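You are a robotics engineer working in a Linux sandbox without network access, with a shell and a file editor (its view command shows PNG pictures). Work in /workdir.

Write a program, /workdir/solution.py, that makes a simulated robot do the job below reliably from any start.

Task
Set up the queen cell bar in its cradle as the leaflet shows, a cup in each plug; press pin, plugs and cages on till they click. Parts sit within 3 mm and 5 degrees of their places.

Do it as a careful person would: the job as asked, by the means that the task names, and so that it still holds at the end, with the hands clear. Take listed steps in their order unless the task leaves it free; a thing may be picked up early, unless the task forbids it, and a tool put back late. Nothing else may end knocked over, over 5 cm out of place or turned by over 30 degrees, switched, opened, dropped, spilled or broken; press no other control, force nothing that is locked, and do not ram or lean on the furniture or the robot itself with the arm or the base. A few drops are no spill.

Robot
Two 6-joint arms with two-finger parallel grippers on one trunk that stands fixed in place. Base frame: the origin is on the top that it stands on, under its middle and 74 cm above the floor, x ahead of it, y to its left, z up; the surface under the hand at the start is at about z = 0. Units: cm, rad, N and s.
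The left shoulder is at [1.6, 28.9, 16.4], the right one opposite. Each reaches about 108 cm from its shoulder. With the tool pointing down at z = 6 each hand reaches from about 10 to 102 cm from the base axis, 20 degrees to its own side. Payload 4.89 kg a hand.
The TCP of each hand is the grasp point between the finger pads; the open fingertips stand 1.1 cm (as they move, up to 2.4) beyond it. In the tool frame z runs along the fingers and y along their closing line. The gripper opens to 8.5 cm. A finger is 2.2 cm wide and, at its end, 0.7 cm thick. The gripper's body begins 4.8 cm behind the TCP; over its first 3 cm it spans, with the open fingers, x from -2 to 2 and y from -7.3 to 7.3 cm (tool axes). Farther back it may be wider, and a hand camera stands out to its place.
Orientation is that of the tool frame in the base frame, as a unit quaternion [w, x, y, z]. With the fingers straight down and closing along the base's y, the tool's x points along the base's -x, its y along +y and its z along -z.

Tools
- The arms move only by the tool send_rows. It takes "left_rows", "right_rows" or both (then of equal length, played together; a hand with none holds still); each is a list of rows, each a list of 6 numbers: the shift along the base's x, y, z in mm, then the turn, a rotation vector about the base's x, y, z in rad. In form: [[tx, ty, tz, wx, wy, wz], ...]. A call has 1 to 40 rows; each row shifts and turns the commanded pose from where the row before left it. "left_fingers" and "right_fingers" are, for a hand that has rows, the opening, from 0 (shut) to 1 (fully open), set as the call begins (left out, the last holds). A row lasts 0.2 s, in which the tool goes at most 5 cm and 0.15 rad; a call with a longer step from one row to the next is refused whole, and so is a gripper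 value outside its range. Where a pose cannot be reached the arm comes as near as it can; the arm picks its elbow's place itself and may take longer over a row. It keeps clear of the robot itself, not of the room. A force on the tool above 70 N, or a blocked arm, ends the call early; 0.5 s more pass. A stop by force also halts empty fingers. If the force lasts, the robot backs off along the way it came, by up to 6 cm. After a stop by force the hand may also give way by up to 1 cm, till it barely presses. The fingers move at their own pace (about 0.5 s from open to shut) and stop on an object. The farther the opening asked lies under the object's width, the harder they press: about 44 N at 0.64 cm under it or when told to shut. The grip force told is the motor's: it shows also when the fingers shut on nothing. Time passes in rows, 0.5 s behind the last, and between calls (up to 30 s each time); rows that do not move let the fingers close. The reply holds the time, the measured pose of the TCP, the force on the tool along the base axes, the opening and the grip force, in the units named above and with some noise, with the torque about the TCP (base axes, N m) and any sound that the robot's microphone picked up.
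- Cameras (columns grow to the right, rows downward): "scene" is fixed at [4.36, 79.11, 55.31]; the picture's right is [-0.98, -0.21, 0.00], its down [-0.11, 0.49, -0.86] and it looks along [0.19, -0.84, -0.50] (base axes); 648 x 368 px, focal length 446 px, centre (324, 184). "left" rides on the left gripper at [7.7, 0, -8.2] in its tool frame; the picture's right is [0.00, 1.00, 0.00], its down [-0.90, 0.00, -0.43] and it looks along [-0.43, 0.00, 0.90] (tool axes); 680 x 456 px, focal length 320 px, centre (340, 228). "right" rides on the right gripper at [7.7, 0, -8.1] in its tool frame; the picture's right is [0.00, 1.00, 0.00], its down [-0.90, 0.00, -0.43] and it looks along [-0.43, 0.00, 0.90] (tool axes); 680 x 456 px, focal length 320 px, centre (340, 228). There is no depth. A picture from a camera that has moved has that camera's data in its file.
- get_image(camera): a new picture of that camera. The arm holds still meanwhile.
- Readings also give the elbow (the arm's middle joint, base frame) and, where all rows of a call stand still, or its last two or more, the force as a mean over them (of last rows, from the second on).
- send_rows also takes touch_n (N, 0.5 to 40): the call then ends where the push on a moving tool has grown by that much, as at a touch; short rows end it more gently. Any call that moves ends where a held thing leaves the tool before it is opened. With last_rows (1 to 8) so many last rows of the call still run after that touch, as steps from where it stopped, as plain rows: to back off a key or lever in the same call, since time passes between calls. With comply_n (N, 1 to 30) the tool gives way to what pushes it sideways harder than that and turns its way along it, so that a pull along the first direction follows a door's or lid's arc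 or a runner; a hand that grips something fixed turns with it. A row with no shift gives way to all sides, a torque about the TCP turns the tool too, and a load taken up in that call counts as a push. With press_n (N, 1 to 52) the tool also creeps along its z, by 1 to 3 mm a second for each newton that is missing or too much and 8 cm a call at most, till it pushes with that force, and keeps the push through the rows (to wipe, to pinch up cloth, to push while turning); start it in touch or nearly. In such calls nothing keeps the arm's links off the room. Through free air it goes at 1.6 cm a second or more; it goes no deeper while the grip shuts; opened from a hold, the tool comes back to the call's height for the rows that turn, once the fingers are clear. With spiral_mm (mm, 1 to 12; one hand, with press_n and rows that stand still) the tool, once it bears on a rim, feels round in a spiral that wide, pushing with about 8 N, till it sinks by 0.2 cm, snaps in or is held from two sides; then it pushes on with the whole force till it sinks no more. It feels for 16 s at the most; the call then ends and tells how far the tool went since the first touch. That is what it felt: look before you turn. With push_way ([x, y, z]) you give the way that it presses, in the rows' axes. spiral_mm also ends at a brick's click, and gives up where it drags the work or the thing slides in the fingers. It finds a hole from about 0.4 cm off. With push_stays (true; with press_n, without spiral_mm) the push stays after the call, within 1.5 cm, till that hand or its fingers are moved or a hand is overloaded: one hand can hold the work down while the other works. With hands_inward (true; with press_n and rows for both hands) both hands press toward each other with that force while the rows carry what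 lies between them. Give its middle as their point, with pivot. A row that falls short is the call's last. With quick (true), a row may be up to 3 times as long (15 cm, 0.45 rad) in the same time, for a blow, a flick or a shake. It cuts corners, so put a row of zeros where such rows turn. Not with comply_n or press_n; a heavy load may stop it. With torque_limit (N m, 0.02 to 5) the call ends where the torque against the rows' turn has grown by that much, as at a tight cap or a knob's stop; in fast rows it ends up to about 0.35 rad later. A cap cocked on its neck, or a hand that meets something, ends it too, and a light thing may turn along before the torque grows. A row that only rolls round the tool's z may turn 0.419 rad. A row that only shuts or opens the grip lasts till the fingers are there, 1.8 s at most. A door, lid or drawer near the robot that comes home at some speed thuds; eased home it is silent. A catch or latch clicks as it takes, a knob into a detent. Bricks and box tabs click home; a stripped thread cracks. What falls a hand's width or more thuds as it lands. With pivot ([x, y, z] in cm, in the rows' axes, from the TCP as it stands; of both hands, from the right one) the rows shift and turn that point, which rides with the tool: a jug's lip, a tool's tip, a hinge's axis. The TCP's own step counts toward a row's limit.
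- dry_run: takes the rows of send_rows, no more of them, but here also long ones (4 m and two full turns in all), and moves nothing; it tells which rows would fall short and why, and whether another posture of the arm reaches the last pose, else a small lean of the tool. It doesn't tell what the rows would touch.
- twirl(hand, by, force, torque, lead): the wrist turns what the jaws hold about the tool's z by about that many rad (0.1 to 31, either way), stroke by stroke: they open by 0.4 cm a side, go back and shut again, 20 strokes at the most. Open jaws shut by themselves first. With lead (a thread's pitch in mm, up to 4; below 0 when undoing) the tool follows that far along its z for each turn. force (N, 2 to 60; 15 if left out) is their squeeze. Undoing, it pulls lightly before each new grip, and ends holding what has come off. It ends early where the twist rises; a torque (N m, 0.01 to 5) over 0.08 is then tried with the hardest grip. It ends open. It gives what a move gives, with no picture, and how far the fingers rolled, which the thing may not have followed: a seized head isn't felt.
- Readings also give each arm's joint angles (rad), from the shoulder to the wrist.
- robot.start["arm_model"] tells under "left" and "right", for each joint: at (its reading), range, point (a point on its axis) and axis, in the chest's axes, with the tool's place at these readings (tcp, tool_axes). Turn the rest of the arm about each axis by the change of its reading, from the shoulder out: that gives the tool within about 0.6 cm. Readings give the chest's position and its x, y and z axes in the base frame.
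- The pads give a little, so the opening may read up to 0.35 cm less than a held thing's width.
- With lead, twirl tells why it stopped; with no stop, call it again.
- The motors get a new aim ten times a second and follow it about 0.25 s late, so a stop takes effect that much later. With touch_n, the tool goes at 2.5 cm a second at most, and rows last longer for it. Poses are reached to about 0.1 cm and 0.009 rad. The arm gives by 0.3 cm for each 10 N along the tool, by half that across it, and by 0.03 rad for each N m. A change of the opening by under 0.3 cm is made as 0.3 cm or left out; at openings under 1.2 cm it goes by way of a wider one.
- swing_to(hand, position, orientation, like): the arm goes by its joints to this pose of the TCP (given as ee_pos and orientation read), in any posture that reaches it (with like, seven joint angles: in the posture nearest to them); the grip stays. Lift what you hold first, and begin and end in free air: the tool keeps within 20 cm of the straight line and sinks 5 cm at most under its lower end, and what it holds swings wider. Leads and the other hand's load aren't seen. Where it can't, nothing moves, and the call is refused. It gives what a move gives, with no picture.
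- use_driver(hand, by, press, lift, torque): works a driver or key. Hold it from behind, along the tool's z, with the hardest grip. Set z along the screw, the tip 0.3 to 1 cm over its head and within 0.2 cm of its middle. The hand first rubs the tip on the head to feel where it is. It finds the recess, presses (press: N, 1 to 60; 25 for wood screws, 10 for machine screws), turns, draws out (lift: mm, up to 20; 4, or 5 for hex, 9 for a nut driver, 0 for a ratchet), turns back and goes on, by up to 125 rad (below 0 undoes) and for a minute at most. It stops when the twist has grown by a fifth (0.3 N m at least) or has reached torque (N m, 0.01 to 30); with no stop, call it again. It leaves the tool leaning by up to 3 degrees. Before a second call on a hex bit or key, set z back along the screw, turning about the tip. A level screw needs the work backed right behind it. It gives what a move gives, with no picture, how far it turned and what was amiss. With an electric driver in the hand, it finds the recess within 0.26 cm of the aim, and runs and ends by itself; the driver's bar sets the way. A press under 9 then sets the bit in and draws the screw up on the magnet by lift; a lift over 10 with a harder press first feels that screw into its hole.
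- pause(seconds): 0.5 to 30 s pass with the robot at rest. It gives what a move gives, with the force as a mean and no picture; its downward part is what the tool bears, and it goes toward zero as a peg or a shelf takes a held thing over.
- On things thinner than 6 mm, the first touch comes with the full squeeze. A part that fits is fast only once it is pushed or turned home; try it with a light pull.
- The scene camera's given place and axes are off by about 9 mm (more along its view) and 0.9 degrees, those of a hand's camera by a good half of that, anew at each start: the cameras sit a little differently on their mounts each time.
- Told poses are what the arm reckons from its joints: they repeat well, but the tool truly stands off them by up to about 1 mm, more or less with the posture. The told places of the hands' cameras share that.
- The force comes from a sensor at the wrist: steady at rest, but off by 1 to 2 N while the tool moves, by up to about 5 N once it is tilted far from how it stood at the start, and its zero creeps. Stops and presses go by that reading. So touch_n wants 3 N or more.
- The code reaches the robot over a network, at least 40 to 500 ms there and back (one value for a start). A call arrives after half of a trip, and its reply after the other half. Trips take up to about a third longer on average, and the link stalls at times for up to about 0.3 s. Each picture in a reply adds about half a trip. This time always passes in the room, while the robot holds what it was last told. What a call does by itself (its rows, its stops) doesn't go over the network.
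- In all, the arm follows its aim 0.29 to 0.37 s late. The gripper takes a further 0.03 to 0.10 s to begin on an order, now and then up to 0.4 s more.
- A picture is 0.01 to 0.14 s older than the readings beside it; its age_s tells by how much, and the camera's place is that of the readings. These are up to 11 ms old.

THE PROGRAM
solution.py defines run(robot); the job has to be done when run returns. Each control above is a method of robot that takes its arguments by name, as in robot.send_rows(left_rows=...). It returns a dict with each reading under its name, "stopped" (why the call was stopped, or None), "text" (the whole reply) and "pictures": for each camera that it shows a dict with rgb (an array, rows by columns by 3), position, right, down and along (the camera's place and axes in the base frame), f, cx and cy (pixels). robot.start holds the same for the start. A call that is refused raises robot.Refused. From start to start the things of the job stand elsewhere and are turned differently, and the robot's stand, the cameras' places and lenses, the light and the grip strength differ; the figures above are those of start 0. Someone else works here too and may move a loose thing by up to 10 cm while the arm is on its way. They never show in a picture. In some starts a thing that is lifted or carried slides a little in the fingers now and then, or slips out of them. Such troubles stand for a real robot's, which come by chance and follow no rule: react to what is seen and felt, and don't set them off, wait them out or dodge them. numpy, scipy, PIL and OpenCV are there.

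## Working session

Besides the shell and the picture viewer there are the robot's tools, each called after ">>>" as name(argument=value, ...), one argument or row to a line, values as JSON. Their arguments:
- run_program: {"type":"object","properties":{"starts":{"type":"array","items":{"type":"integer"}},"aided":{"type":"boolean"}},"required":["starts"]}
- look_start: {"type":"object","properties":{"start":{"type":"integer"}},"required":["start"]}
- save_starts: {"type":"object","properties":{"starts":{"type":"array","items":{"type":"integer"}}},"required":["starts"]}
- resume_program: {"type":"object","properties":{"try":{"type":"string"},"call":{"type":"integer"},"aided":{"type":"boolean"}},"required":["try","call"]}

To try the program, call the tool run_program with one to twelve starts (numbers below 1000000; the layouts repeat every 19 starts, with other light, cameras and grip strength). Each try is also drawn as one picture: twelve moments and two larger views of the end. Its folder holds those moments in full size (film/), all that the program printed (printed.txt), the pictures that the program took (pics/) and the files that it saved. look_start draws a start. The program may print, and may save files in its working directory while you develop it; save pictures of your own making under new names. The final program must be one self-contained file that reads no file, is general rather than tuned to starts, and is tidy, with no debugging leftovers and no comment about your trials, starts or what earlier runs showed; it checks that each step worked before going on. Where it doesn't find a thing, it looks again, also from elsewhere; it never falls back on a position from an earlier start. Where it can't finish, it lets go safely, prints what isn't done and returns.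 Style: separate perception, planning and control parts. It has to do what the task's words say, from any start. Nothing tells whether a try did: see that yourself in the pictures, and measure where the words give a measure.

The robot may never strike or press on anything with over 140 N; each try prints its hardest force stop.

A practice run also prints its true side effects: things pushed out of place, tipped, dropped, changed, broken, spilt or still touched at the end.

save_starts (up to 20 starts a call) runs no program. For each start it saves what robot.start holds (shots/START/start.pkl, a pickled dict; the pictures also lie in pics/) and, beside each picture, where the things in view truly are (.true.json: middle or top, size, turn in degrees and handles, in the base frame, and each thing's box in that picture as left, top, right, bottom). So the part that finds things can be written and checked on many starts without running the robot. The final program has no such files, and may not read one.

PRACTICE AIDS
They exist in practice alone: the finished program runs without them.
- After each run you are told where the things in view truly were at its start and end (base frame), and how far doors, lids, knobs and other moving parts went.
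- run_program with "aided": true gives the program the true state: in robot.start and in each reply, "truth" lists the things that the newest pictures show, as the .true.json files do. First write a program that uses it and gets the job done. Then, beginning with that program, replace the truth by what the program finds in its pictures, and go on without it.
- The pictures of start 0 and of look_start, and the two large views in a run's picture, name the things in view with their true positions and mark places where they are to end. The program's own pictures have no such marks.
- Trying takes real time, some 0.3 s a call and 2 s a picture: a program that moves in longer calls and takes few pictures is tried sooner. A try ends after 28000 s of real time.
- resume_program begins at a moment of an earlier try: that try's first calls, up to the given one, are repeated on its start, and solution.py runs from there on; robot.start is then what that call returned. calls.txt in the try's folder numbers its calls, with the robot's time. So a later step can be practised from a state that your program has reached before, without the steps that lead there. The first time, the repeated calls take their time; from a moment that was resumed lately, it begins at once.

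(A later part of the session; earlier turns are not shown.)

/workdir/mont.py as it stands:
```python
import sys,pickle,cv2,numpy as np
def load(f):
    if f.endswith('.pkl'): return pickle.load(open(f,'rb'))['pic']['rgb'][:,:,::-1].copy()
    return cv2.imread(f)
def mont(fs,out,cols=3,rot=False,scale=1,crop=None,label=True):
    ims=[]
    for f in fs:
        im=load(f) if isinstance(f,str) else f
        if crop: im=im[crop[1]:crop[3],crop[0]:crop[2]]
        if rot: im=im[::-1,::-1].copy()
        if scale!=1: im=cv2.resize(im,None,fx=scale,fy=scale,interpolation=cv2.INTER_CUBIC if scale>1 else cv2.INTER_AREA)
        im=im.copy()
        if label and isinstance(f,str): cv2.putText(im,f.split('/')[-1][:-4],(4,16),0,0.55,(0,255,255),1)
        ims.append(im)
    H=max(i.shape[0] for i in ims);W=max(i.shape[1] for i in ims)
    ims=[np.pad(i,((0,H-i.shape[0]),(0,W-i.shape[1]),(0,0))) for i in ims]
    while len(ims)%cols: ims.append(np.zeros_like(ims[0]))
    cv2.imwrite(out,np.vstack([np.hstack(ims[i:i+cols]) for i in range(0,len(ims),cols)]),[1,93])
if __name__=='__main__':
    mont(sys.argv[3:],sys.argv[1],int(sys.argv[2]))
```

```bash
cd /workdir && cat src/d_kin.py src/e_plan.py src/g_ctrl.py
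```

```text
# =============================================================================
# Planning
# =============================================================================

class Kinematics:
    """Closed-form model of one arm, elbow up.  The left arm mirrors the right one."""

    UPPER, FORE, OFFSET, WRIST, TOOL = 42.5, 39.22, 13.4, 10.0, 24.2

    def __init__(self, model, chest):
        base = np.add(model["point"][0], chest)
        self.base = base
        self.mirror = np.array([1.0, -np.sign(base[1]), 1.0])
        limits = np.delete(np.array(model["range"]), 2, axis=0)
        self.low, self.high = limits[:, 0] + 0.06, limits[:, 1] - 0.06
        self.low[2] = 0.3

    def solve(self, p, R):
        """Joint angles for rows of poses, whether they exist, and the arm's spheres by link."""
        base = self.base * self.mirror
        x, z = R[:, :, 0] * self.mirror, R[:, :, 2] * self.mirror
        centre = p * self.mirror - self.TOOL * z
        d = centre - base
        radius = np.hypot(d[:, 0], d[:, 1])
        q1 = np.arctan2(d[:, 1], d[:, 0]) - np.arcsin(np.minimum(self.OFFSET / radius, 1))
        out = np.column_stack([np.cos(q1), np.sin(q1), 0 * q1])
        side = np.cross(UP, out)
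        link = unit(np.cross(z, side))
        wrist = centre - self.WRIST * link - self.OFFSET * side
        ahead, height = ((wrist - base) * out).sum(1), wrist[:, 2] - base[2]
        bend = (ahead ** 2 + height ** 2 - self.UPPER ** 2 - self.FORE ** 2) / (2 * self.UPPER * self.FORE)
        q3 = np.arccos(np.clip(bend, -1, 1))
        q2 = np.arctan2(ahead, height) - np.arctan2(self.FORE * np.sin(q3), self.UPPER + self.FORE * np.cos(q3))
        q4 = q2 + q3 + np.arctan2(link[:, 2], (link * out).sum(1))
        q5 = np.arccos(np.clip((z * side).sum(1), -1, 1))
        q6 = np.arctan2((np.cross(x, link) * z).sum(1), -(link * x).sum(1))
        q = np.column_stack([q1, q2, q3, q4, q5, q6])
        exists = (radius > self.OFFSET + 2) & (np.abs(bend) < 1) & (np.sin(q5) > 0.25)
        exists &= ((q > self.low) & (q < self.high)).all(1)
        elbow = base + self.UPPER * (np.sin(q2)[:, None] * out + np.cos(q2)[:, None] * UP)
        root = base + 0 * out

        def capsule(a, b, size, count):
            points = np.linspace(a, b, count, axis=1) * self.mirror
            return np.concatenate([points, np.full(points.shape[:2] + (1,), size)], axis=2)

        links = {
            "column": capsule(root - 14 * UP, root, 7.6, 3),
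            "shoulder": capsule(root + 4 * side, root + 15.5 * side, 6.4, 4),
            "upper": capsule(root + 13.8 * side, elbow + 13.8 * side, 5.3, 11),
            "elbow": capsule(elbow + 15.5 * side, elbow + 0.7 * side, 6.4, 4),
            "fore": capsule(elbow + 0.7 * side, wrist + 0.7 * side, 4.6, 12),
            "wrist": np.concatenate([capsule(wrist - side, wrist + 13.4 * side, 4.6, 5),
                                     capsule(centre - 7 * link, centre + link, 4.4, 3),
                                     capsule(centre - 2.5 * z, centre + 8 * z, 4.4, 4)], axis=1),
            "cuff": capsule(wrist + 0.7 * side, wrist + 0.7 * side, 7.2, 1),
        }
        return q, exists, links

    def spheres(self, pose, opening):
        """The whole arm with its hand at one pose."""
        p, R = stacked([pose])
        hand = carried(np.vstack(hand_spheres(opening)), p, R)
        return np.concatenate([*self.solve(p, R)[2].values(), hand], axis=1)[0]

    def pose_at(self, q1, q2, q3):
        """The tool's pose, pointing down, at these angles of the first three joints."""
        out = heading(q1)
        ahead = self.UPPER * np.sin(q2) + self.FORE * np.sin(q2 + q3) + self.WRIST
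        height = self.UPPER * np.cos(q2) + self.FORE * np.cos(q2 + q3) - self.TOOL
        p = self.base + (ahead * out + self.OFFSET * np.cross(UP, out) + height * UP) * self.mirror
        return Pose(p, tool_axes(q1 * self.mirror[1]))


def gap_between(a, b):
    """Least distance, for each pose, between spheres a (poses, n, 4) and b (poses or 1, m, 4)."""
    u, v = a[..., :3], b[..., :3]
    square = (u ** 2).sum(2)[:, :, None] + (v ** 2).sum(2)[:, None] - 2 * u @ v.transpose(0, 2, 1)
    return (np.sqrt(square.clip(0)) - a[:, :, None, 3] - b[:, None, :, 3]).min((1, 2))


def carried(spheres, p, R):
    """Spheres of the tool frame in the base frame, for rows of poses."""
    centres = np.einsum("nij,mj->nmi", R, spheres[:, :3]) + p[:, None]
    return np.concatenate([centres, np.broadcast_to(spheres[:, 3:], centres.shape[:2] + (1,))], axis=2)


def coordinates(pose):
    """A tool pose as x, y, z, yaw, tilt, roll; paths are straight lines in these."""
    return np.r_[pose.p, tool_angles(pose.R)]


def poses_along(rows):
    return rows[:, :3], Rotation.from_euler("ZYX", rows[:, 3:]).as_matrix() @ TOOL_DOWN


def divided(a, b, shift, angle):
    """Even steps from a to b, both included, none longer than this shift and angle."""
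    count = max(np.linalg.norm(b[:3] - a[:3]) / shift, np.linalg.norm(b[3:] - a[3:]) / angle)
    return np.linspace(a, b, int(count) + 2)


class Clearance:
    """Tells how much room one arm has among the obstacles and beside the other arm."""

    MAST = np.array([(-0.15 * z, 0, z, 6.0) for z in range(2, 70, 4)])
    FAR = 5.0

    def __init__(self, arm, other_spheres, obstacles):
        self.arm = arm
        self.others = np.vstack([other_spheres, self.MAST])[None]
        self.tree = cKDTree(obstacles, balanced_tree=False)

    def from_things(self, spheres, over_table=0.0):
        reach = spheres[..., 3].max() + self.FAR
        distance = self.tree.query(spheres[..., :3], distance_upper_bound=reach)[0]
        return (np.minimum(distance, spheres[..., 2] + over_table) - spheres[..., 3]).min(1)

    def measure(self, p, R, opening, load=None):
        """For rows of poses: spare room to the things, spare room to the robot, joint angles."""
        q, exists, links = self.arm.solve(p, R)
        room, body = np.full(len(p), -np.inf), np.full(len(p), -np.inf)
        if not exists.any():
            return room, body, q
        p, R, links = p[exists], R[exists], {name: spheres[exists] for name, spheres in links.items()}

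        def joined(*names):
            return np.concatenate([links[name] for name in names], axis=1)

        pads, hand = (carried(spheres, p, R) for spheres in hand_spheres(opening))
        spare = [self.from_things(pads, 0.2) - 0.2, self.from_things(hand) - 0.6,
                 self.from_things(joined("wrist", "fore", "cuff")) - 2.0]
        hand = np.concatenate([hand, pads[:, ::6]], axis=1)
        if load is not None:
            load = carried(load, p, R)
            spare.append(self.from_things(load))
            hand = np.concatenate([hand, load], axis=1)
        moving = np.concatenate([hand, joined("wrist", "fore", "elbow", "upper")], axis=1)
        gaps = [gap_between(hand, joined("column", "shoulder", "upper")) - 2.5,
                gap_between(hand, links["fore"]) - 2.0,
                gap_between(links["wrist"], joined("column", "shoulder")) - 3.0,
                gap_between(moving, self.others) - 2.5]
        room[exists], body[exists] = np.min(spare, axis=0).clip(max=self.FAR), np.min(gaps, axis=0)
        return room, body, q

    def along(self, poses, opening, load=None):
        """Least spare room, to the things and to the robot, over some poses."""
        room, body, _ = self.measure(*stacked(poses), opening, load)
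        return room.min(), body.min()


class Router:
    """Finds a free way between two tool poses as a list of corners."""

    WANTED_ROOM = 1.2

    def __init__(self, clearance, opening, load=None):
        self.clearance, self.opening, self.load = clearance, opening, load

    def routes(self, start, goal):
        """Yields free routes, the plainest first."""
        room, body, q = self.clearance.measure(*stacked([start, goal]), self.opening, self.load)
        if not np.isfinite(body[1]):
            return
        a, b = coordinates(start), coordinates(goal)
        sign = self.clearance.arm.mirror[1]
        expected = a[3] + sign * ((q[1, 0] - q[1, 5]) - (q[0, 0] - q[0, 5]))
        b[3] = expected + wrap(b[3] - expected)
        for route in self.candidates(a, b):
            if self.is_free(route, room, min(0.0, body.min() - 0.05)):
                yield route

    def candidates(self, a, b):
        def raised(corner, z, upright=False):
            return np.r_[corner[:2], max(z, corner[2]), corner[3], corner[4:] * (not upright)]

        yield [a, b]
        top = max(a[2], b[2])
        for z in top + np.array([0, 3, 7, 12, 20]):
            yield [a, raised(a, z), raised(b, z), b]
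        for z in (max(top, 20), 36):
            yield [a, raised(a, z), raised(a, z, True), raised(b, z, True), raised(b, z), b]
        random = np.random.default_rng(0)
        base = self.clearance.arm.base

        def outward(corner):
            via = corner + np.r_[random.normal(0, 5, 3), random.normal(0, 0.3, 2), 0]
            via[:2] += random.uniform(0, 16) * unit(corner[:2] - base[:2])
            via[2] = np.clip(via[2] + random.uniform(0, 20), 12, 50)
            via[4:] *= random.uniform(0, 1)
            return via

        for attempt in range(120):
            vias = [outward(a), outward(b)]
            if attempt % 3 == 0:
                vias = [vias[attempt // 3 % 2]]
            elif attempt % 3 == 1:
                vias.insert(1, outward(np.r_[40, base[1] / 2, 20, (a[3:] + b[3:]) / 2]))
            yield [a, raised(a, a[2] + attempt % 2 * 4), *vias, raised(b, b[2] + attempt % 2 * 4), b]

    def is_free(self, route, end_rooms, least_body):
        rows = np.vstack([divided(a, b, 1.5, 0.08) for a, b in zip(route, route[1:])])
        p, R = poses_along(rows)
        q, exists, _ = self.clearance.arm.solve(p, R)
        if not exists[1:].all() or np.abs(np.diff(q, axis=0)).max() > 0.5:
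            return False
        steps = np.abs(np.diff(rows, axis=0)) @ [1, 1, 1, 10, 10, 10]
        way = np.r_[0, np.cumsum(steps)]
        wanted = np.minimum(np.minimum(end_rooms[0] + 0.1 * way, end_rooms[1] + 0.1 * (way[-1] - way)) - 0.1,
                            self.WANTED_ROOM)
        for some in (slice(3, None, 6), slice(1, None)):
            room, body, _ = self.clearance.measure(p[some], R[some], self.opening, self.load)
            if (room < wanted[some]).any() or (body < least_body).any():
                return False
        return True


# =============================================================================
# Control
# =============================================================================

class Setback(Exception):
    """A step did not go as planned; the job looks again and tries anew."""


class Arm:
    """One arm with its hand and camera.  Both arms share the latest readings."""

    STILL = [0.0] * 6

    def __init__(self, robot, name, readings):
        self.robot, self.name, self.readings = robot, name, readings
        self.model = Kinematics(robot.start["arm_model"][name], robot.start["chest position"])
        self.rest_pose = self.model.pose_at(1.0, -0.3, 1.1)

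    @property
    def pose(self):
        w, x, y, z = self.readings[f"{self.name}_orientation"]
        return Pose(np.array(self.readings[f"{self.name}_ee_pos"], float), Rotation.from_quat([x, y, z, w]).as_matrix())

    @property
    def opening(self):
        return float(np.clip(self.readings[f"{self.name}_opening"], 0, FULL_OPENING))

    @property
    def spheres(self):
        return self.model.spheres(self.pose, self.opening)

    @property
    def is_resting(self):
        return np.linalg.norm(self.pose.p - self.rest_pose.p) < 2

    def send(self, rows, opening=None, **options):
        options[f"{self.name}_rows"] = np.array(rows, float).tolist()
        if opening is not None:
            options[f"{self.name}_fingers"] = float(np.clip(opening / FULL_OPENING, 0, 1))
        reply = self.robot.send_rows(**options)
        self.readings.update(reply)
        return reply

    @staticmethod
    def rows_through(steps):
        p, R = poses_along(steps)
        turns = Rotation.from_matrix(R[1:] @ R[:-1].transpose(0, 2, 1)).as_rotvec()
        return np.hstack([10 * np.diff(p, axis=0), turns])

    def accepts(self, route):
        """Asks the robot whether it can follow a route that starts where the hand is."""
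        for coarseness in (1, 1.5, 2.5, 4, 8):
            legs = [divided(a, b, 6 * coarseness, 0.25 * coarseness)[1:] for a, b in zip(route, route[1:])]
            rows = self.rows_through(np.vstack([route[0], *legs]))
            if len(rows) <= 40:
                break
        try:
            return "fall short" not in self.robot.dry_run(**{f"{self.name}_rows": rows.tolist()})["text"]
        except self.robot.Refused:
            return False

    def go(self, corner, pace=4.0, **options):
        """Moves straight to a corner of a route and comes to rest; tells whether it got there."""
        here = coordinates(self.pose)
        here[3] = corner[6] + wrap(here[3] - corner[6])
        rows = [*self.rows_through(divided(here, corner[:6], pace, 0.13)), self.STILL]
        for first in range(0, len(rows), 40):
            if self.send(rows[first:first + 40], **options)["stopped"]:
                return False
        return np.linalg.norm(self.pose.p - corner[:3]) < 0.6

    def follow(self, route, pace=4.0):
        for a, b in zip(route, route[1:]):
            if np.abs(b - a).max() > 1e-6 and not self.go(np.r_[b, a[3]], pace):
                raise Setback(f"the {self.name} arm was held up on its way")

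    def move(self, pose, pace=2.0, **options):
        """A short straight move."""
        corner = coordinates(pose)
        return self.go(np.r_[corner, corner[3]], pace, **options)

    def settle_at(self, pose):
        """Corrects what the servos leave over."""
        for _ in range(3):
            self.move(pose)
            now = self.pose
            if np.linalg.norm(now.p - pose.p) < 0.05 and Rotation.from_matrix(now.R @ pose.R.T).magnitude() < 0.008:
                break

    def set_fingers(self, opening):
        self.send([self.STILL] * 3, opening)

    def picture(self):
        return self.robot.get_image(camera=self.name)["pictures"][self.name]
```

```bash
cd /workdir && cat exp_survey.py devlib.py t1.py
```

```text
import pickle,time
def cam_pose(x,y,z,yaw,tilt):
    R=tool_axes(yaw,tilt); return Pose(np.array([x,y,z])-R@CAMERA_MOUNT.p,R)
def run(robot):
    rd=dict(robot.start); A={h:Arm(robot,h,rd) for h in('left','right')}
    g=np.stack(np.meshgrid(np.arange(8,80,2.),np.arange(-70,70,2.)),-1).reshape(-1,2)
    obs=np.c_[g,np.where(g[:,0]>50,26.5,8)]
    def travel(a,goal):
        o=A['left' if a.name=='right' else 'right']; t=time.process_time()
        for i,r in enumerate(Router(Clearance(a.model,o.spheres,obs),a.opening).routes(a.pose,goal)):
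            ok=a.accepts(r)
            if not ok: print('refused',a.name,goal.p.round())
            if ok: a.follow(r); return True
            if i>4: break
        print('NO ROUTE',a.name,goal.p); return False
    shots=[]
    def shot(a,tag): r=robot.get_image(camera=a.name); shots.append(dict(tag=tag,hand=a.name,pic=r['pictures'][a.name],truth=r.get('truth'),read={k:v for k,v in rd.items() if k not in('pictures','truth')}))
    for a in A.values(): a.move(Pose(np.r_[a.pose.p[:2],36],a.pose.R),4)
    cams={h:Camera() for h in A}; views=[]
    def look(a,tag):
        shot(a,tag); views.append(View(shots[-1]['pic'],cams[a.name],a.pose,a.opening,np.zeros((0,4))))
    def cal(a,c):
        m=a.model.mirror[1]
        for yaw,t,d,e in ((0,.445,22,0),(0,0,15,9),(-1.4,0,17,-8),(1.5,.9,19,8),(2.6,.3,20,-3),(-.6,.6,14,-10),(1.2,-.2,18,0)):
            R=tool_axes(yaw*m,t); al=R@CAMERA_MOUNT.R[:,2]
            p=c.apply(np.array([e*m,0,2]))-al*d+R@CAMERA_MOUNT.R[:,1]*2
            if travel(a,Pose(p-R@CAMERA_MOUNT.p,R)): look(a,'cal')
    travel(A['right'],A['right'].rest_pose)
    for h,ys in (('left',(32,4)),('right',(-42,-15))):
        a=A[h]
        for y in ys:
            for x,t in ((28,.445),(38,0)):
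                if travel(a,cam_pose(x,y,41,0,t)): look(a,'survey')
        if h=='left': travel(a,a.rest_pose)
    c=find_cradle(views); obs=np.c_[g,np.where(g[:,0]>56,26.5,5)]
    cal(A['right'],c); travel(A['right'],A['right'].rest_pose); cal(A['left'],c)
    pickle.dump(shots,open('shots.pkl','wb'))
import pickle,glob,sys,time,json,os
sys.path.insert(0,'/workdir')
from core import *
from mont import mont
np.set_printoptions(suppress=True,linewidth=170,precision=3)
ST=pickle.load(open('/workdir/shots/0/start.pkl','rb'))
KIN={h:Kinematics(ST['arm_model'][h],ST['chest position']) for h in('left','right')}
def tool(rd,h):
    w,x,y,z=rd[h+'_orientation']; return Pose(np.array(rd[h+'_ee_pos'],float),Rotation.from_quat([x,y,z,w]).as_matrix())
def mkview(s,cams):
    h=s['hand']; o='left' if h=='right' else 'right'; rd=s['read']; t=tool(rd,h)
    sph=np.vstack([np.concatenate(list(KIN[h].solve(*stacked([t]))[2].values()),1)[0],KIN[o].spheres(tool(rd,o),rd[o+'_opening'])])
    v=View(s['pic'],cams[h],t,min(8.5,max(0,rd[h+'_opening'])),sph); v.rgb=s['pic']['rgb']; v.tag=s.get('tag'); v.hand=h; v.truth=s.get('truth'); return v
def load(d):
    cams={h:Camera() for h in KIN}
    return [mkview(s,cams) for s in pickle.load(open(d+'/shots.pkl','rb'))],cams
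def bgr(v): return v.rgb[:,:,::-1].copy()
def outline(im,m,col):
    cv2.drawContours(im,cv2.findContours(m.astype(np.uint8),cv2.RETR_LIST,cv2.CHAIN_APPROX_NONE)[0],-1,col,1); return im
def classes(v):
    im=np.zeros(v.size+(3,),np.uint8)
    for k,c in dict(table=(90,110,60),blue=(255,0,0),orange=(0,140,255),brown=(20,40,130),cream=(200,240,255),dark=(0,0,0)).items(): im[v.colours[k]]=c
    return outline(im,v.blocked,(255,0,255))
def zoom(v,things,c=None,w=50,s=3,cols=((0,255,255),(255,0,255),(0,255,0))):
    if c is None: c=v.project(things[0].middle)
    x0,y0=int(c[0]-w),int(c[1]-w)
    im=cv2.warpAffine(bgr(v),np.float32([[s,0,(.5-x0)*s-.5],[0,s,(.5-y0)*s-.5]]),(int(2*w*s),int(2*w*s)),flags=cv2.INTER_CUBIC)
    for t,col in zip(things,list(cols)*9):
        P,_=t.shape.edges(t.pose.inverse().apply(v.pose.p))
        for p in v.project(t.pose.apply(P)): cv2.circle(im,(int((p[0]-x0+.5)*s),int((p[1]-y0+.5)*s)),1,col,-1)
    return im
NAMES={'cell bar':BAR,'cell cup':CUP,'cup plug':PLUG,'queen cage':CAGE,'year pin':PIN}
def setup(d):
    V,cams=load(d); S=[v for v in V if v.tag=='survey']; c=find_cradle(S); ps=[]
    for h in cams: ps.append(calibrate([v for v in V if v.tag=='cal' and v.hand==h],c)[0])
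    c=level_pose(*(ps[0].p+ps[1].p)/2,(ps[0].yaw+ps[1].yaw)/2)
    return V,S,cams,c
from devlib import *
ims=[]; E={}
for st in (1,3,4,7,10):
    V,S,cams,c=setup(f'runs/013_start{st}')
    free=TableMap.share(S,[v.colours['table'] for v in S])>0
    t=time.time(); lf=find_leaflet(free); bar=find_bar(S); T={}
    for v in S:
        for x in v.truth: T[(x['name'],*x['centre'])]=x
    print(st,c.p,np.degrees(c.yaw).round(2),'bar',bar and (bar.pose.p,np.degrees(bar.pose.yaw).round(1),np.array(bar.info)),[(x['centre'],x['yaw']) for x in T.values() if x['name'] =='cell bar'],round(time.time()-t,1))
    cnt={k:0 for k in T if k[0] in NAMES and k[0]!='cell bar'}; t=time.time()
    for i,v in enumerate(V):
        ign=v.blocked|v.silhouette([Thing(CRADLE,c),lf],2)
        for p in find_parts(v,ign):
            m=[x for x in v.truth if NAMES.get(x['name']) is p.shape and np.linalg.norm(x['centre']-p.middle)<1]
            bad=not m
            if m:
                x=m[0]; k=(x['name'],*x['centre'])
                if v.tag=='survey': cnt[k]+=1
                ya=np.degrees(wrap(np.arctan2(p.pose.axis[1],p.pose.axis[0])-np.radians(x['yaw'])+(np.pi if p.shape is PIN else 0))) if p.stance==0 else 0
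                bad=p.stance!=p.shape.stances[0] or 30<abs(ya)<150; ya=(ya+90)%180-90
                if not bad: E.setdefault((p.shape.name,v.tag),[]).append(np.r_[(p.middle-x['centre'])[:2],ya,p.info])
            if bad: print('  BAD',i,p.shape.name,p.middle,bool(m),np.round(p.info,2),round(p.detail)); ims.append(zoom(v,[p],w=40,s=3))
    print('  seen',sorted(cnt.values()),[k for k in cnt if cnt[k]<2],round((time.time()-t)/len(V),2))
for k in sorted(E): e=np.array(E[k]); print(k,len(e),'sd',e[:,:3].std(0),'max',abs(e[:,:3]).max(0),'misfit',e[:,3].mean().round(2),e[:,3].max().round(2),'sup',e[:,4].mean().round(2),e[:,4].min().round(2),'merit',np.sort(e[:,5])[:3])
mont(ims[:40],'v/m.jpg',8)
```

View /workdir/start0/pics/000_scene.png

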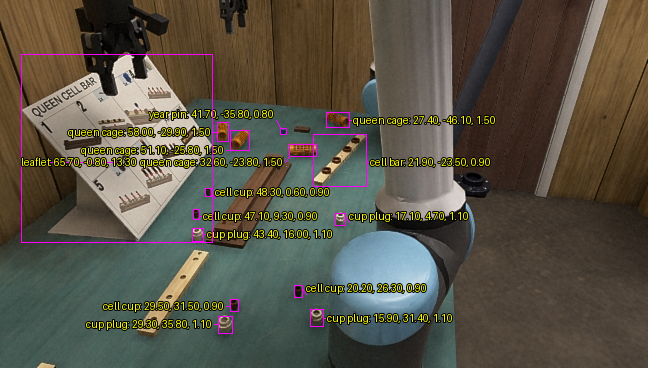

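```bash
cd /workdir && ls runs/011_start0 runs/013_start1 runs/013_start0; cat mont.py; python -c "
import pickle,json
for s in range(19):
    try: st=pickle.load(open(f'shots/{s}/start.pkl','rb'))
    except Exception as e: print(s,'none'); continue
    T={}
    import glob
    for f in glob.glob(f'shots/{s}/pics/*.true.json'):
        d=json.load(open(f))
        for x in (d if isinstance(d,list) else d.get('things',d)): T[(x['name'],tuple(x.get('centre',x.get('top',[0]))))]=x
    print(s,len(T),sorted(set(k[0] for k in T)))
" | cut -c1-260; ls shots/0 shots/0/pics
```

```text
runs/011_start0:
cage0.pkl
cage1.pkl
cage2.pkl
cage3.pkl
cage4.pkl
cage_s.pkl
cage_t.pkl
calls.txt
cup0.pkl
cup1.pkl
cup2.pkl
cup3.pkl
cup_t.pkl
film
film.png
pics
pin2.pkl
pin3.pkl
pin_s.pkl
pin_t.pkl
plug0.pkl
plug1.pkl
plug2.pkl
plug3.pkl
plug_s.pkl
plug_t.pkl
printed.txt
solution.py

runs/013_start0:
calls.txt
film
film.png
pics
printed.txt
solution.py

runs/013_start1:
calls.txt
film
film.png
pics
printed.txt
shots.pkl
solution.py
import sys,pickle,cv2,numpy as np
def load(f):
    if f.endswith('.pkl'): return pickle.load(open(f,'rb'))['pic']['rgb'][:,:,::-1].copy()
    return cv2.imread(f)
def mont(fs,out,cols=3,rot=False,scale=1,crop=None,label=True):
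    ims=[]
    for f in fs:
        im=load(f) if isinstance(f,str) else f
        if crop: im=im[crop[1]:crop[3],crop[0]:crop[2]]
        if rot: im=im[::-1,::-1].copy()
        if scale!=1: im=cv2.resize(im,None,fx=scale,fy=scale,interpolation=cv2.INTER_CUBIC if scale>1 else cv2.INTER_AREA)
        im=im.copy()
        if label and isinstance(f,str): cv2.putText(im,f.split('/')[-1][:-4],(4,16),0,0.55,(0,255,255),1)
        ims.append(im)
    H=max(i.shape[0] for i in ims);W=max(i.shape[1] for i in ims)
    ims=[np.pad(i,((0,H-i.shape[0]),(0,W-i.shape[1]),(0,0))) for i in ims]
    while len(ims)%cols: ims.append(np.zeros_like(ims[0]))
    cv2.imwrite(out,np.vstack([np.hstack(ims[i:i+cols]) for i in range(0,len(ims),cols)]),[1,93])
if __name__=='__main__':
    mont(sys.argv[3:],sys.argv[1],int(sys.argv[2]))
0 15 ['cell bar', 'cell cup', 'cup plug', 'leaflet', 'queen cage', 'year pin']
1 15 ['cell bar', 'cell cup', 'cup plug', 'leaflet', 'queen cage', 'year pin']
2 12 ['cell bar', 'cell cup', 'cup plug', 'leaflet', 'queen cage', 'year pin']
3 9 ['cell bar', 'cell cup', 'cup plug', 'leaflet', 'queen cage']
4 16 ['bottom bar', 'cell bar', 'cell cup', 'cup plug', 'leaflet', 'queen cage', 'top bar', 'year pin']
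5 15 ['cell bar', 'cell cup', 'cup plug', 'leaflet', 'queen cage', 'year pin']
6 15 ['cell bar', 'cell cup', 'cup plug', 'leaflet', 'queen cage', 'year pin']
7 16 ['cell bar', 'cell cup', 'cup plug', 'leaflet', 'queen cage', 'top bar', 'year pin']
8 none
9 13 ['cell bar', 'cell cup', 'cup plug', 'leaflet', 'queen cage', 'year pin']
10 14 ['cell bar', 'cell cup', 'cup plug', 'leaflet', 'queen cage', 'top bar', 'year pin']
11 15 ['cell bar', 'cell cup', 'cup plug', 'leaflet', 'queen cage', 'year pin']
12 16 ['cell bar', 'cell cup', 'cup plug', 'queen cage', 'top bar', 'year pin']
13 11 ['cell bar', 'cup plug', 'leaflet', 'queen cage', 'year pin']
14 12 ['cell bar', 'cell cup', 'cup plug', 'leaflet', 'queen cage', 'year pin']
15 15 ['cell bar', 'cell cup', 'cup plug', 'leaflet', 'queen cage', 'top bar', 'year pin']
16 16 ['cell bar', 'cell cup', 'cup plug', 'leaflet', 'queen cage', 'top bar', 'year pin']
17 15 ['cell bar', 'cell cup', 'cup plug', 'leaflet', 'queen cage', 'year pin']
18 13 ['cell bar', 'cell cup', 'cup plug', 'leaflet', 'queen cage', 'year pin']
shots/0:
pics
start.pkl

shots/0/pics:
000_left.json
000_left.png
000_left.true.json
000_right.json
000_right.png
000_right.true.json
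000_scene.json
000_scene.png
000_scene.true.json
```

```bash
cd /workdir && cat runs/011_start0/solution.py | tail -80; cat lib1.py; cat runs/011_start0/printed.txt | cut -c1-260 | tail -60; python mont.py v/m.jpg 3 runs/011_start0/{pin2,plug2,cup2,cage2,cage3,cage4}.pkl
```

```text
import sys
sys.path.insert(0,'/workdir')
from lib1 import *
C=np.array([37.47,.05,0]); U=np.array([-.0012,1,0])
def seat(a,tag,name,at,force,depth=1.0,down=None):
    kw={} if down is None else dict(push_way=[0,0,-1])
    a.rel([0,0,-depth],step=.15,touch_n=4); a.rep(tag+' touch'); a.shot(tag+'_t'); a.tr(name,at,2.5)
    a.send([[0]*6]*3,press_n=force,spiral_mm=3,**kw); a.rep(tag+' spiral'); print(a.last['text'][-400:]); a.shot(tag+'_s'); a.tr(name,at,2.5)
def run(robot):
    a=H(robot,'right'); l=H(robot,'left')
    al=np.radians(25); tipl=np.array([-1.73,0,3.02])
    a.go([38,-20,14],ori(-1.1,0)); R=ori(np.radians(-60),np.radians(65))
    a.go(C+[0,0,8]-R@tipl,R); a.exact(C+[0,0,3.9]-R@tipl,R,2); a.rep('hover'); a.shot('pin2'); a.tr('year pin',C)
    seat(a,'pin','year pin',C,25,1.2,1)
    a.grip(2.4); a.rel(-R[:,2]*2+[0,0,1]); a.rel([0,0,6]); a.shot('pin3'); a.tr('year pin',C)
    a.go(C+[0,-20,20],DOWN); l.last=a.last
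    # plug
    P=np.array([43.4,16,0]); R=ori(0); S=C+9.5*U
    l.go(P+[0,0,12],R,w=3.5); l.go(P+[0,0,6],R); l.shot('plug0'); l.go(P+[0,0,tip(2.1)+.85],R,step=1); l.grip(1.4); l.rep('grip')
    l.rel([0,0,7],step=2); l.shot('plug1'); l.tr('cup plug',P)
    l.go(S+[0,0,10],R); l.exact(S+[0,0,4.7+tip(2.1)+.85],R,2); l.rep('hover'); l.shot('plug2'); l.tr('cup plug',S,2.5)
    seat(l,'plug','cup plug',S,25,1.4)
    l.grip(3.2); l.rel([0,0,5]); l.shot('plug3'); l.tr('cup plug',S,2.5)
    # cup
    P=np.array([47.1,9.3,0]); l.go(P+[0,0,12],R,w=2.6); l.go(P+[0,0,6],R); l.shot('cup0'); l.go(P+[0,0,tip(1.2)+.8],R,step=1); l.grip(1.0); l.rep('grip')
    l.rel([0,0,8],step=2); l.shot('cup1'); l.tr('cell cup',P)
    l.go(S+[0,0,11],R); l.exact(S+[0,0,6.2+tip(1.2)+.8],R,2); l.rep('hover'); l.shot('cup2'); l.tr('cell cup',S,2.5)
    l.rel([0,0,-1.2],step=.1,touch_n=3); l.rep('cup touch'); l.shot('cup_t'); l.tr('cell cup',S,2.5)
    l.grip(2.2); l.rel([0,0,5]); l.shot('cup3'); l.tr('cell cup',S,2.5)
    l.go([45,35,25],R); a.last=l.last
    # cage
    y=np.radians(-92); ax=np.array([np.cos(y),np.sin(y),0]); c=np.array([51.1,-25.8,1.45]); al=np.radians(35)
    R=ori(y+np.pi,-al); zt=R[:,2]; xt=R[:,0]
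    A=c+ax*2.2; A[2]=.2; p=A-xt*1.1-zt*tip(2.76)
    a.go([45,-30,20],ori(0.7,0),w=4.2); a.go(p+[0,0,8],R); a.shot('cage0'); a.go(p,R,step=1); a.rep('down'); a.grip(2.3); a.rep('grip')
    pp,RR=a.pose(); tipl=RR.T@(c-ax*3.6-pp); print('foot in tool',tipl,RR.T@ax); tipl[1]=0
    a.rel([0,0,8],step=2); a.shot('cage1'); a.tr('queen cage',c)
    a.go([42,-25,22],ori(0.5,0)); R=ori(np.radians(-45),np.radians(55))
    a.go(S+[0,0,12]-R@tipl,R); a.exact(S+[0,0,7.5]-R@tipl,R,2); a.rep('hover'); a.shot('cage2'); a.tr('queen cage',S)
    a.exact(S+[0,0,4.8]-R@tipl,R,1); a.rep('low'); a.shot('cage3')
    seat(a,'cage','queen cage',S,25,1.6,1)
    a.grip(4); a.rel(-R[:,2]*3+[0,0,1]); a.rel([0,0,6]); a.shot('cage4'); a.tr('queen cage',S)
from lib0 import *
np.set_printoptions(suppress=True,linewidth=150,precision=2)
def tip(w): return 1.1+np.sqrt(5.7**2-(3.6-(8.5-w)/2)**2)-4.419
def ori(yaw,tilt=0): return Rz(yaw)@Ry(tilt)@DOWN
class H:
    def __init__(s,robot,h): s.r=robot; s.h=h; s.last=robot.start
    def pose(s):
        q=s.last[s.h+'_orientation']
        return np.array(s.last[s.h+'_ee_pos'],float),Rot.from_quat([q[1],q[2],q[3],q[0]]).as_matrix()
    def send(s,rows,w=None,**kw):
        a={s.h+'_rows':[[float(x) for x in r] for r in rows]}
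        if w is not None: a[s.h+'_fingers']=float(w/8.5)
        s.last=s.r.send_rows(**a,**kw); return s.last
    def go(s,p,R=None,step=4,settle=1,w=None,**kw):
        p0,R0=s.pose(); R=R0 if R is None else R
        d=np.array(p,float)-p0; r=Rot.from_matrix(R@R0.T).as_rotvec()
        n=int(max(1,np.ceil(np.linalg.norm(d)/step),np.ceil(np.linalg.norm(r)/0.14)))
        rows=[np.r_[d*10/n,r/n]]*n+[[0]*6]*settle
        for i in range(0,len(rows),40):
            s.send(rows[i:i+40],w,**kw)
            if s.last['stopped']: break
    def exact(s,p,R,n=3):
        for i in range(n):
            s.go(p,R); p0,R0=s.pose()
            if np.linalg.norm(p0-p)<.025: break
        print('  exact',i,(p0-p)*10,Rot.from_matrix(R0@R.T).as_rotvec()*1000)
    def rel(s,d,**kw): 
        n=int(np.ceil(np.linalg.norm(d)/kw.pop('step',4))); s.send([np.r_[np.array(d)*10/n,0,0,0]]*n+[[0]*6]*kw.pop('settle',2),**kw)
    def grip(s,w): s.send([[0]*6]*3,w)
    def rep(s,tag):
        r=s.last; h=s.h
        ex={k:v for k,v in r.items() if not k.startswith(('left_','right_','chest','left joints','right joints')) and k not in('text','truth','pictures') and v is not None}
        print(tag,r[h+'_ee_pos'],'F',r[h+'_ft_force'],'T',r[h+'_torque'],'w',r[h+'_opening'],r[h+'_grasp_force'],ex)
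    def shot(s,name,c=None):
        c=c or s.h; r=s.r.get_image(camera=c); s.truth=r.get('truth')
        pickle.dump(dict(pic=r['pictures'][c],last={k:v for k,v in s.last.items() if k!='pictures'},truth=s.truth),open(name+'.pkl','wb'))
    def tr(s,name,near,d=6):
        for t in s.truth or []:
            if t['name']==name and np.linalg.norm(np.array(t['centre'][:2])-near[:2])<d: print('   truth',t['name'],t['centre'],t['yaw'],t['tilt'],t['foot_top_z'])
pin touch [38.49, -1.69, 6.4] F [-1.1, -1.2, 2.0] T [-0.05, -0.13, -0.1] w 1.57 38.6 {'stopped': "stopped in row 5 (right hand): the force on the tool changed by as much as was asked; the commanded pose now lies on the row's line, as far along as the tool got"
   truth year pin [37.5, 0.0, 4.5] -58.0 2 [3.5, 5.5]
pin spiral [38.5, -1.9, 5.61] F [-0.4, -0.5, 4.0] T [-0.32, -0.17, -0.13] w 1.52 37.0 {'stopped': 'stopped in row 3 (right hand): it sank and bears again, or is held from two sides; the commanded pose is now the measured one', 'time_s': 74.6, 'the right tool w

right_elbow: [23.5, -38.51, 55.0]
right joints allow a turn about the tool's z of: [2.094, -3.84]
the right tool went since the first touch: [0.0, -0.21, -0.71]
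chest position: [0.01, -0.01, 16.41]
chest axes: [[1.0, 0.0, 0.0], [0.0, 1.0, 0.0], [0.0, 0.0, 1.0]]
heard: snap
stopped in row 3 (right hand): it sank and bears again, or is held from two sides; the commanded pose is now the measured one
   truth year pin [37.5, 0.0, 3.8] -62.0 1 [2.8, 4.8]
   truth year pin [37.5, 0.0, 3.8] -62.0 0 [2.8, 4.8]
grip [43.37, 16.01, 3.24] F [-0.9, -0.5, 0.5] T [0.07, -0.09, 0.02] w 2.08 34.3 {'time_s': 94.4}
   truth cup plug [43.5, 15.9, 8.1] -177.0 0 [7.0, 9.2]
  exact 1 [ 0.11 -0.3  -0.87] [-2.  2.  6.]
hover [37.47, 9.52, 7.83] F [0.1, 0.2, 0.4] T [-0.05, 0.02, 0.04] w 2.08 34.2 {'time_s': 102.3}
   truth cup plug [37.5, 9.5, 5.7] -177.0 1 [4.6, 6.8]
plug touch [37.45, 9.53, 7.54] F [-0.1, -0.1, 1.9] T [0.02, -0.02, 0.03] w 2.08 34.4 {'stopped': "stopped in row 5 (left hand): the force on the tool changed by as much as was asked; the commanded pose now lies on the row's line, as far along as the tool got",
   truth cup plug [37.5, 9.5, 5.4] -177.0 1 [4.3, 6.5]
plug spiral [37.44, 9.56, 6.88] F [-0.4, 0.4, 3.0] T [-0.04, 0.01, 0.02] w 2.08 34.1 {'stopped': 'stopped in row 3 (left hand): it sank and bears again, or is held from two sides; the commanded pose is now the measured one', 'time_s': 110.4, 'the left tool wen
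ight_elbow: [-4.81, -44.09, 57.51]
left joints allow a turn about the tool's z of: [3.491, -2.443]
the left tool went since the first touch: [-0.03, -0.01, -0.58]
chest position: [0.01, -0.01, 16.41]
chest axes: [[1.0, 0.0, 0.0], [0.0, 1.0, 0.0], [0.0, 0.0, 1.0]]
heard: snap
stopped in row 3 (left hand): it sank and bears again, or is held from two sides; the commanded pose is now the measured one
   truth cup plug [37.5, 9.5, 4.8] -177.0 0 [3.7, 5.9]
   truth cup plug [37.5, 9.5, 4.8] -177.0 0 [3.7, 5.9]
grip [47.16, 9.34, 3.17] F [-0.3, -0.2, 0.3] T [0.01, -0.02, 0.03] w 1.2 19.1 {'time_s': 124.0}
   truth cell cup [47.0, 9.2, 8.9] 25.0 1 [8.0, 9.7]
  exact 1 [ 0.21 -0.8   0.29] [ 0.  2. -4.]
hover [37.48, 9.47, 9.41] F [0.3, 0.0, 0.1] T [-0.03, 0.07, 0.02] w 1.2 19.0 {'time_s': 132.0}
   truth cell cup [37.4, 9.4, 7.1] 25.0 0 [6.3, 8.0]
cup touch [37.5, 9.46, 8.98] F [-0.5, 0.3, 0.4] T [-0.05, -0.07, 0.03] w 1.2 19.7 {'stopped': "stopped in row 6 (left hand): the force on the tool changed by as much as was asked; the commanded pose now lies on the row's line, as far along as the tool got", 't
   truth cell cup [37.4, 9.4, 6.7] 25.0 0 [5.9, 7.6]
   truth cell cup [37.5, 9.5, 6.1] 30.0 0 [5.3, 7.0]
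down [50.98, -28.45, 2.75] F [-0.3, -0.8, 1.2] T [-0.01, -0.04, 0.02] w 4.19 0.0 {'time_s': 151.8}
grip [50.97, -28.45, 2.75] F [-0.2, -0.7, 1.3] T [-0.03, -0.05, 0.03] w 2.91 33.9 {'time_s': 153.8}
foot in tool [-4.38 -0.02  4.65] [ 0.82 -0.   -0.57]
   truth queen cage [51.0, -25.8, 9.5] -22.0 91 [7.9, 11.0]
  exact 1 [ 0.45 -0.43 -0.14] [ 5.16 -1.88  5.03]
hover [38.42, 8.59, 13.74] F [-0.4, -0.3, 1.7] T [-0.13, -0.23, 0.0] w 2.91 33.8 {'time_s': 166.8}
   truth queen cage [37.5, 9.5, 11.0] -46.0 1 [7.4, 14.7]
  exact 0 [0.15 0.37 0.16] [ 1.67  6.41 -3.65]
low [38.39, 8.67, 11.07] F [-0.5, -1.1, 1.7] T [-0.07, -0.23, -0.08] w 2.91 34.0 {'time_s': 169.1}
cage touch [38.41, 8.69, 10.69] F [-0.6, -0.9, 2.4] T [-0.09, -0.22, -0.07] w 2.91 33.9 {'stopped': "stopped in row 5 (right hand): the force on the tool changed by as much as was asked; the commanded pose now lies on the row's line, as far along as the tool g
   truth queen cage [37.5, 9.6, 8.0] -47.0 1 [4.4, 11.6]
cage spiral [38.45, 8.57, 9.83] F [-0.8, -0.4, 3.5] T [-0.02, -0.2, 0.03] w 2.91 34.1 {'stopped': 'stopped in row 3 (right hand): it sank and bears again, or is held from two sides; the commanded pose is now the measured one', 'time_s': 176.8, 'the right tool 
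]
right_elbow: [23.7, -33.1, 54.0]
right joints allow a turn about the tool's z of: [1.92, -4.014]
the right tool went since the first touch: [0.02, -0.1, -0.85]
chest position: [0.01, -0.01, 16.41]
chest axes: [[1.0, 0.0, 0.0], [0.0, 1.0, 0.0], [0.0, 0.0, 1.0]]
heard: snap
stopped in row 3 (right hand): it sank and bears again, or is held from two sides; the commanded pose is now the measured one
   truth queen cage [37.5, 9.5, 7.2] -47.0 0 [3.6, 10.8]
   truth queen cage [37.5, 9.5, 7.2] -47.0 0 [3.6, 10.8]
```

View /workdir/v/m.jpg

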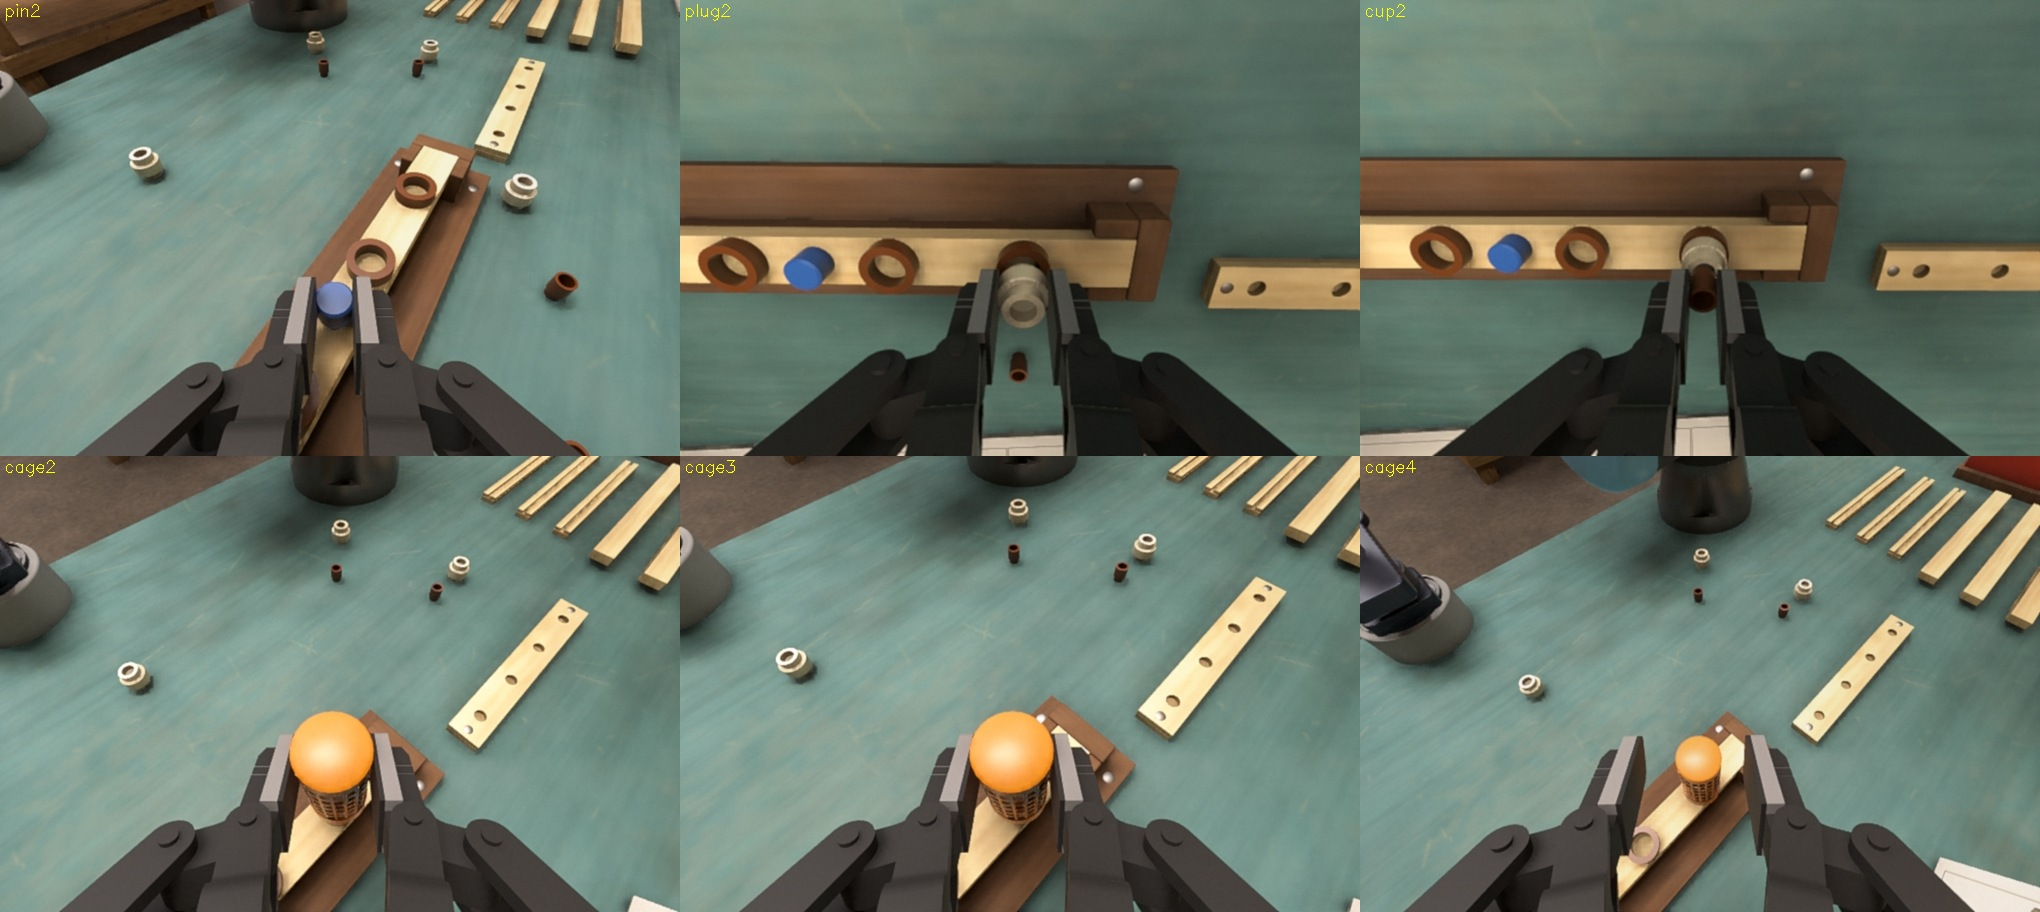

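```bash
cd /workdir && ls -la v | head -40; ls runs/00[2-6]*/pics | head -60; cat shots/0/pics/000_scene.true.json | head -c 1500
```

```text
total 2036
drwxr-xr-x 2 agent agent   4096 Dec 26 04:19 .
drwxr-xr-x 9 agent agent   4096 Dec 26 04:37 ..
-rw-r--r-- 1 agent agent 405451 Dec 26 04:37 a.jpg
-rw-r--r-- 1 agent agent 175932 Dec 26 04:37 b.jpg
-rw-r--r-- 1 agent agent 321951 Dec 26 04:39 m.jpg
-rw-r--r-- 1 agent agent 565084 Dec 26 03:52 scenes0.jpg
-rw-r--r-- 1 agent agent 604317 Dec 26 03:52 scenes1.jpg
runs/002_start7/pics:
000_left.json
000_left.png
000_right.json
000_right.png
000_scene.json
000_scene.png

runs/003_start0/pics:
000_left.json
000_left.png
000_right.json
000_right.png
000_scene.json
000_scene.png
003_left.json
003_left.png
006_left.json
006_left.png
008_left.json
008_left.png
010_left.json
010_left.png
013_left.json
013_left.png
015_left.json
015_left.png
018_left.json
018_left.png
020_left.json
020_left.png
024_left.json
024_left.png
027_left.json
027_left.png
030_left.json
030_left.png
032_left.json
032_left.png
035_left.json
035_left.png
037_left.json
037_left.png
040_left.json
040_left.png
042_left.json
042_left.png
045_left.json
045_left.png
047_left.json
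047_left.png
052_right.json
052_right.png
055_right.json
055_right.png
057_right.json
057_right.png
060_right.json
060_right.png
063_right.json
{"time_s": 0.0, "things": [{"name": "cell bar", "centre": [21.9, -23.5, 0.9], "size": [29.0, 2.5, 1.8], "yaw": 77.0, "tilt": 0, "foot_top_z": [0.0, 1.8], "box": [313, 134, 366, 186]}, {"name": "cell cup", "centre": [48.3, 0.6, 0.9], "size": [1.2, 1.2, 1.7], "yaw": -151.0, "tilt": 0, "foot_top_z": [0.0, 1.7], "box": [205, 188, 211, 196]}, {"name": "cell cup", "centre": [47.1, 9.3, 0.9], "size": [1.2, 1.2, 1.7], "yaw": 25.0, "tilt": 0, "foot_top_z": [0.0, 1.7], "box": [193, 209, 199, 219]}, {"name": "cell cup", "centre": [20.2, 26.3, 0.9], "size": [1.2, 1.2, 1.7], "yaw": -109.0, "tilt": 0, "foot_top_z": [0.0, 1.7], "box": [294, 285, 302, 297]}, {"name": "cell cup", "centre": [29.5, 31.5, 0.9], "size": [1.2, 1.2, 1.7], "yaw": 136.0, "tilt": 0, "foot_top_z": [0.0, 1.7], "box": [230, 299, 238, 311]}, {"name": "cup plug", "centre": [17.1, 4.7, 1.1], "size": [2.1, 2.1, 2.2], "yaw": 133.0, "tilt": 0, "foot_top_z": [0.0, 2.2], "box": [335, 213, 345, 225]}, {"name": "queen cage", "centre": [51.1, -25.8, 1.5], "size": [3.0, 3.0, 7.2], "yaw": -92.0, "tilt": 91, "foot_top_z": [-0.1, 3.0], "box": [230, 130, 249, 150]}, {"name": "cup plug", "centre": [29.3, 35.8, 1.1], "size": [2.1, 2.1, 2.2], "yaw": -63.0, "tilt": 0, "foot_top_z": [0.0, 2.2], "box": [218, 316, 232, 333]}, {"name": "queen cage", "centre": [32.6, -23.8, 1.5], "size": [3.0, 3.0, 7.2], "yaw": -165.0, "tilt": 91, "foot_top_z": [-0.1, 3.0], "box": [289, 144, 316, 156]}, {"name": "cup plug", "centre": [15.9, 31.4, 1.1], "size": [
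```

```bash
cd /workdir && python -c "
from mont import mont
import glob
fs=sorted(glob.glob('runs/003_start0/pics/*_left.png'))
print(len(fs))
mont(fs[:12],'v/m.jpg',4,rot=True,scale=.7)"
```

```text
19
```

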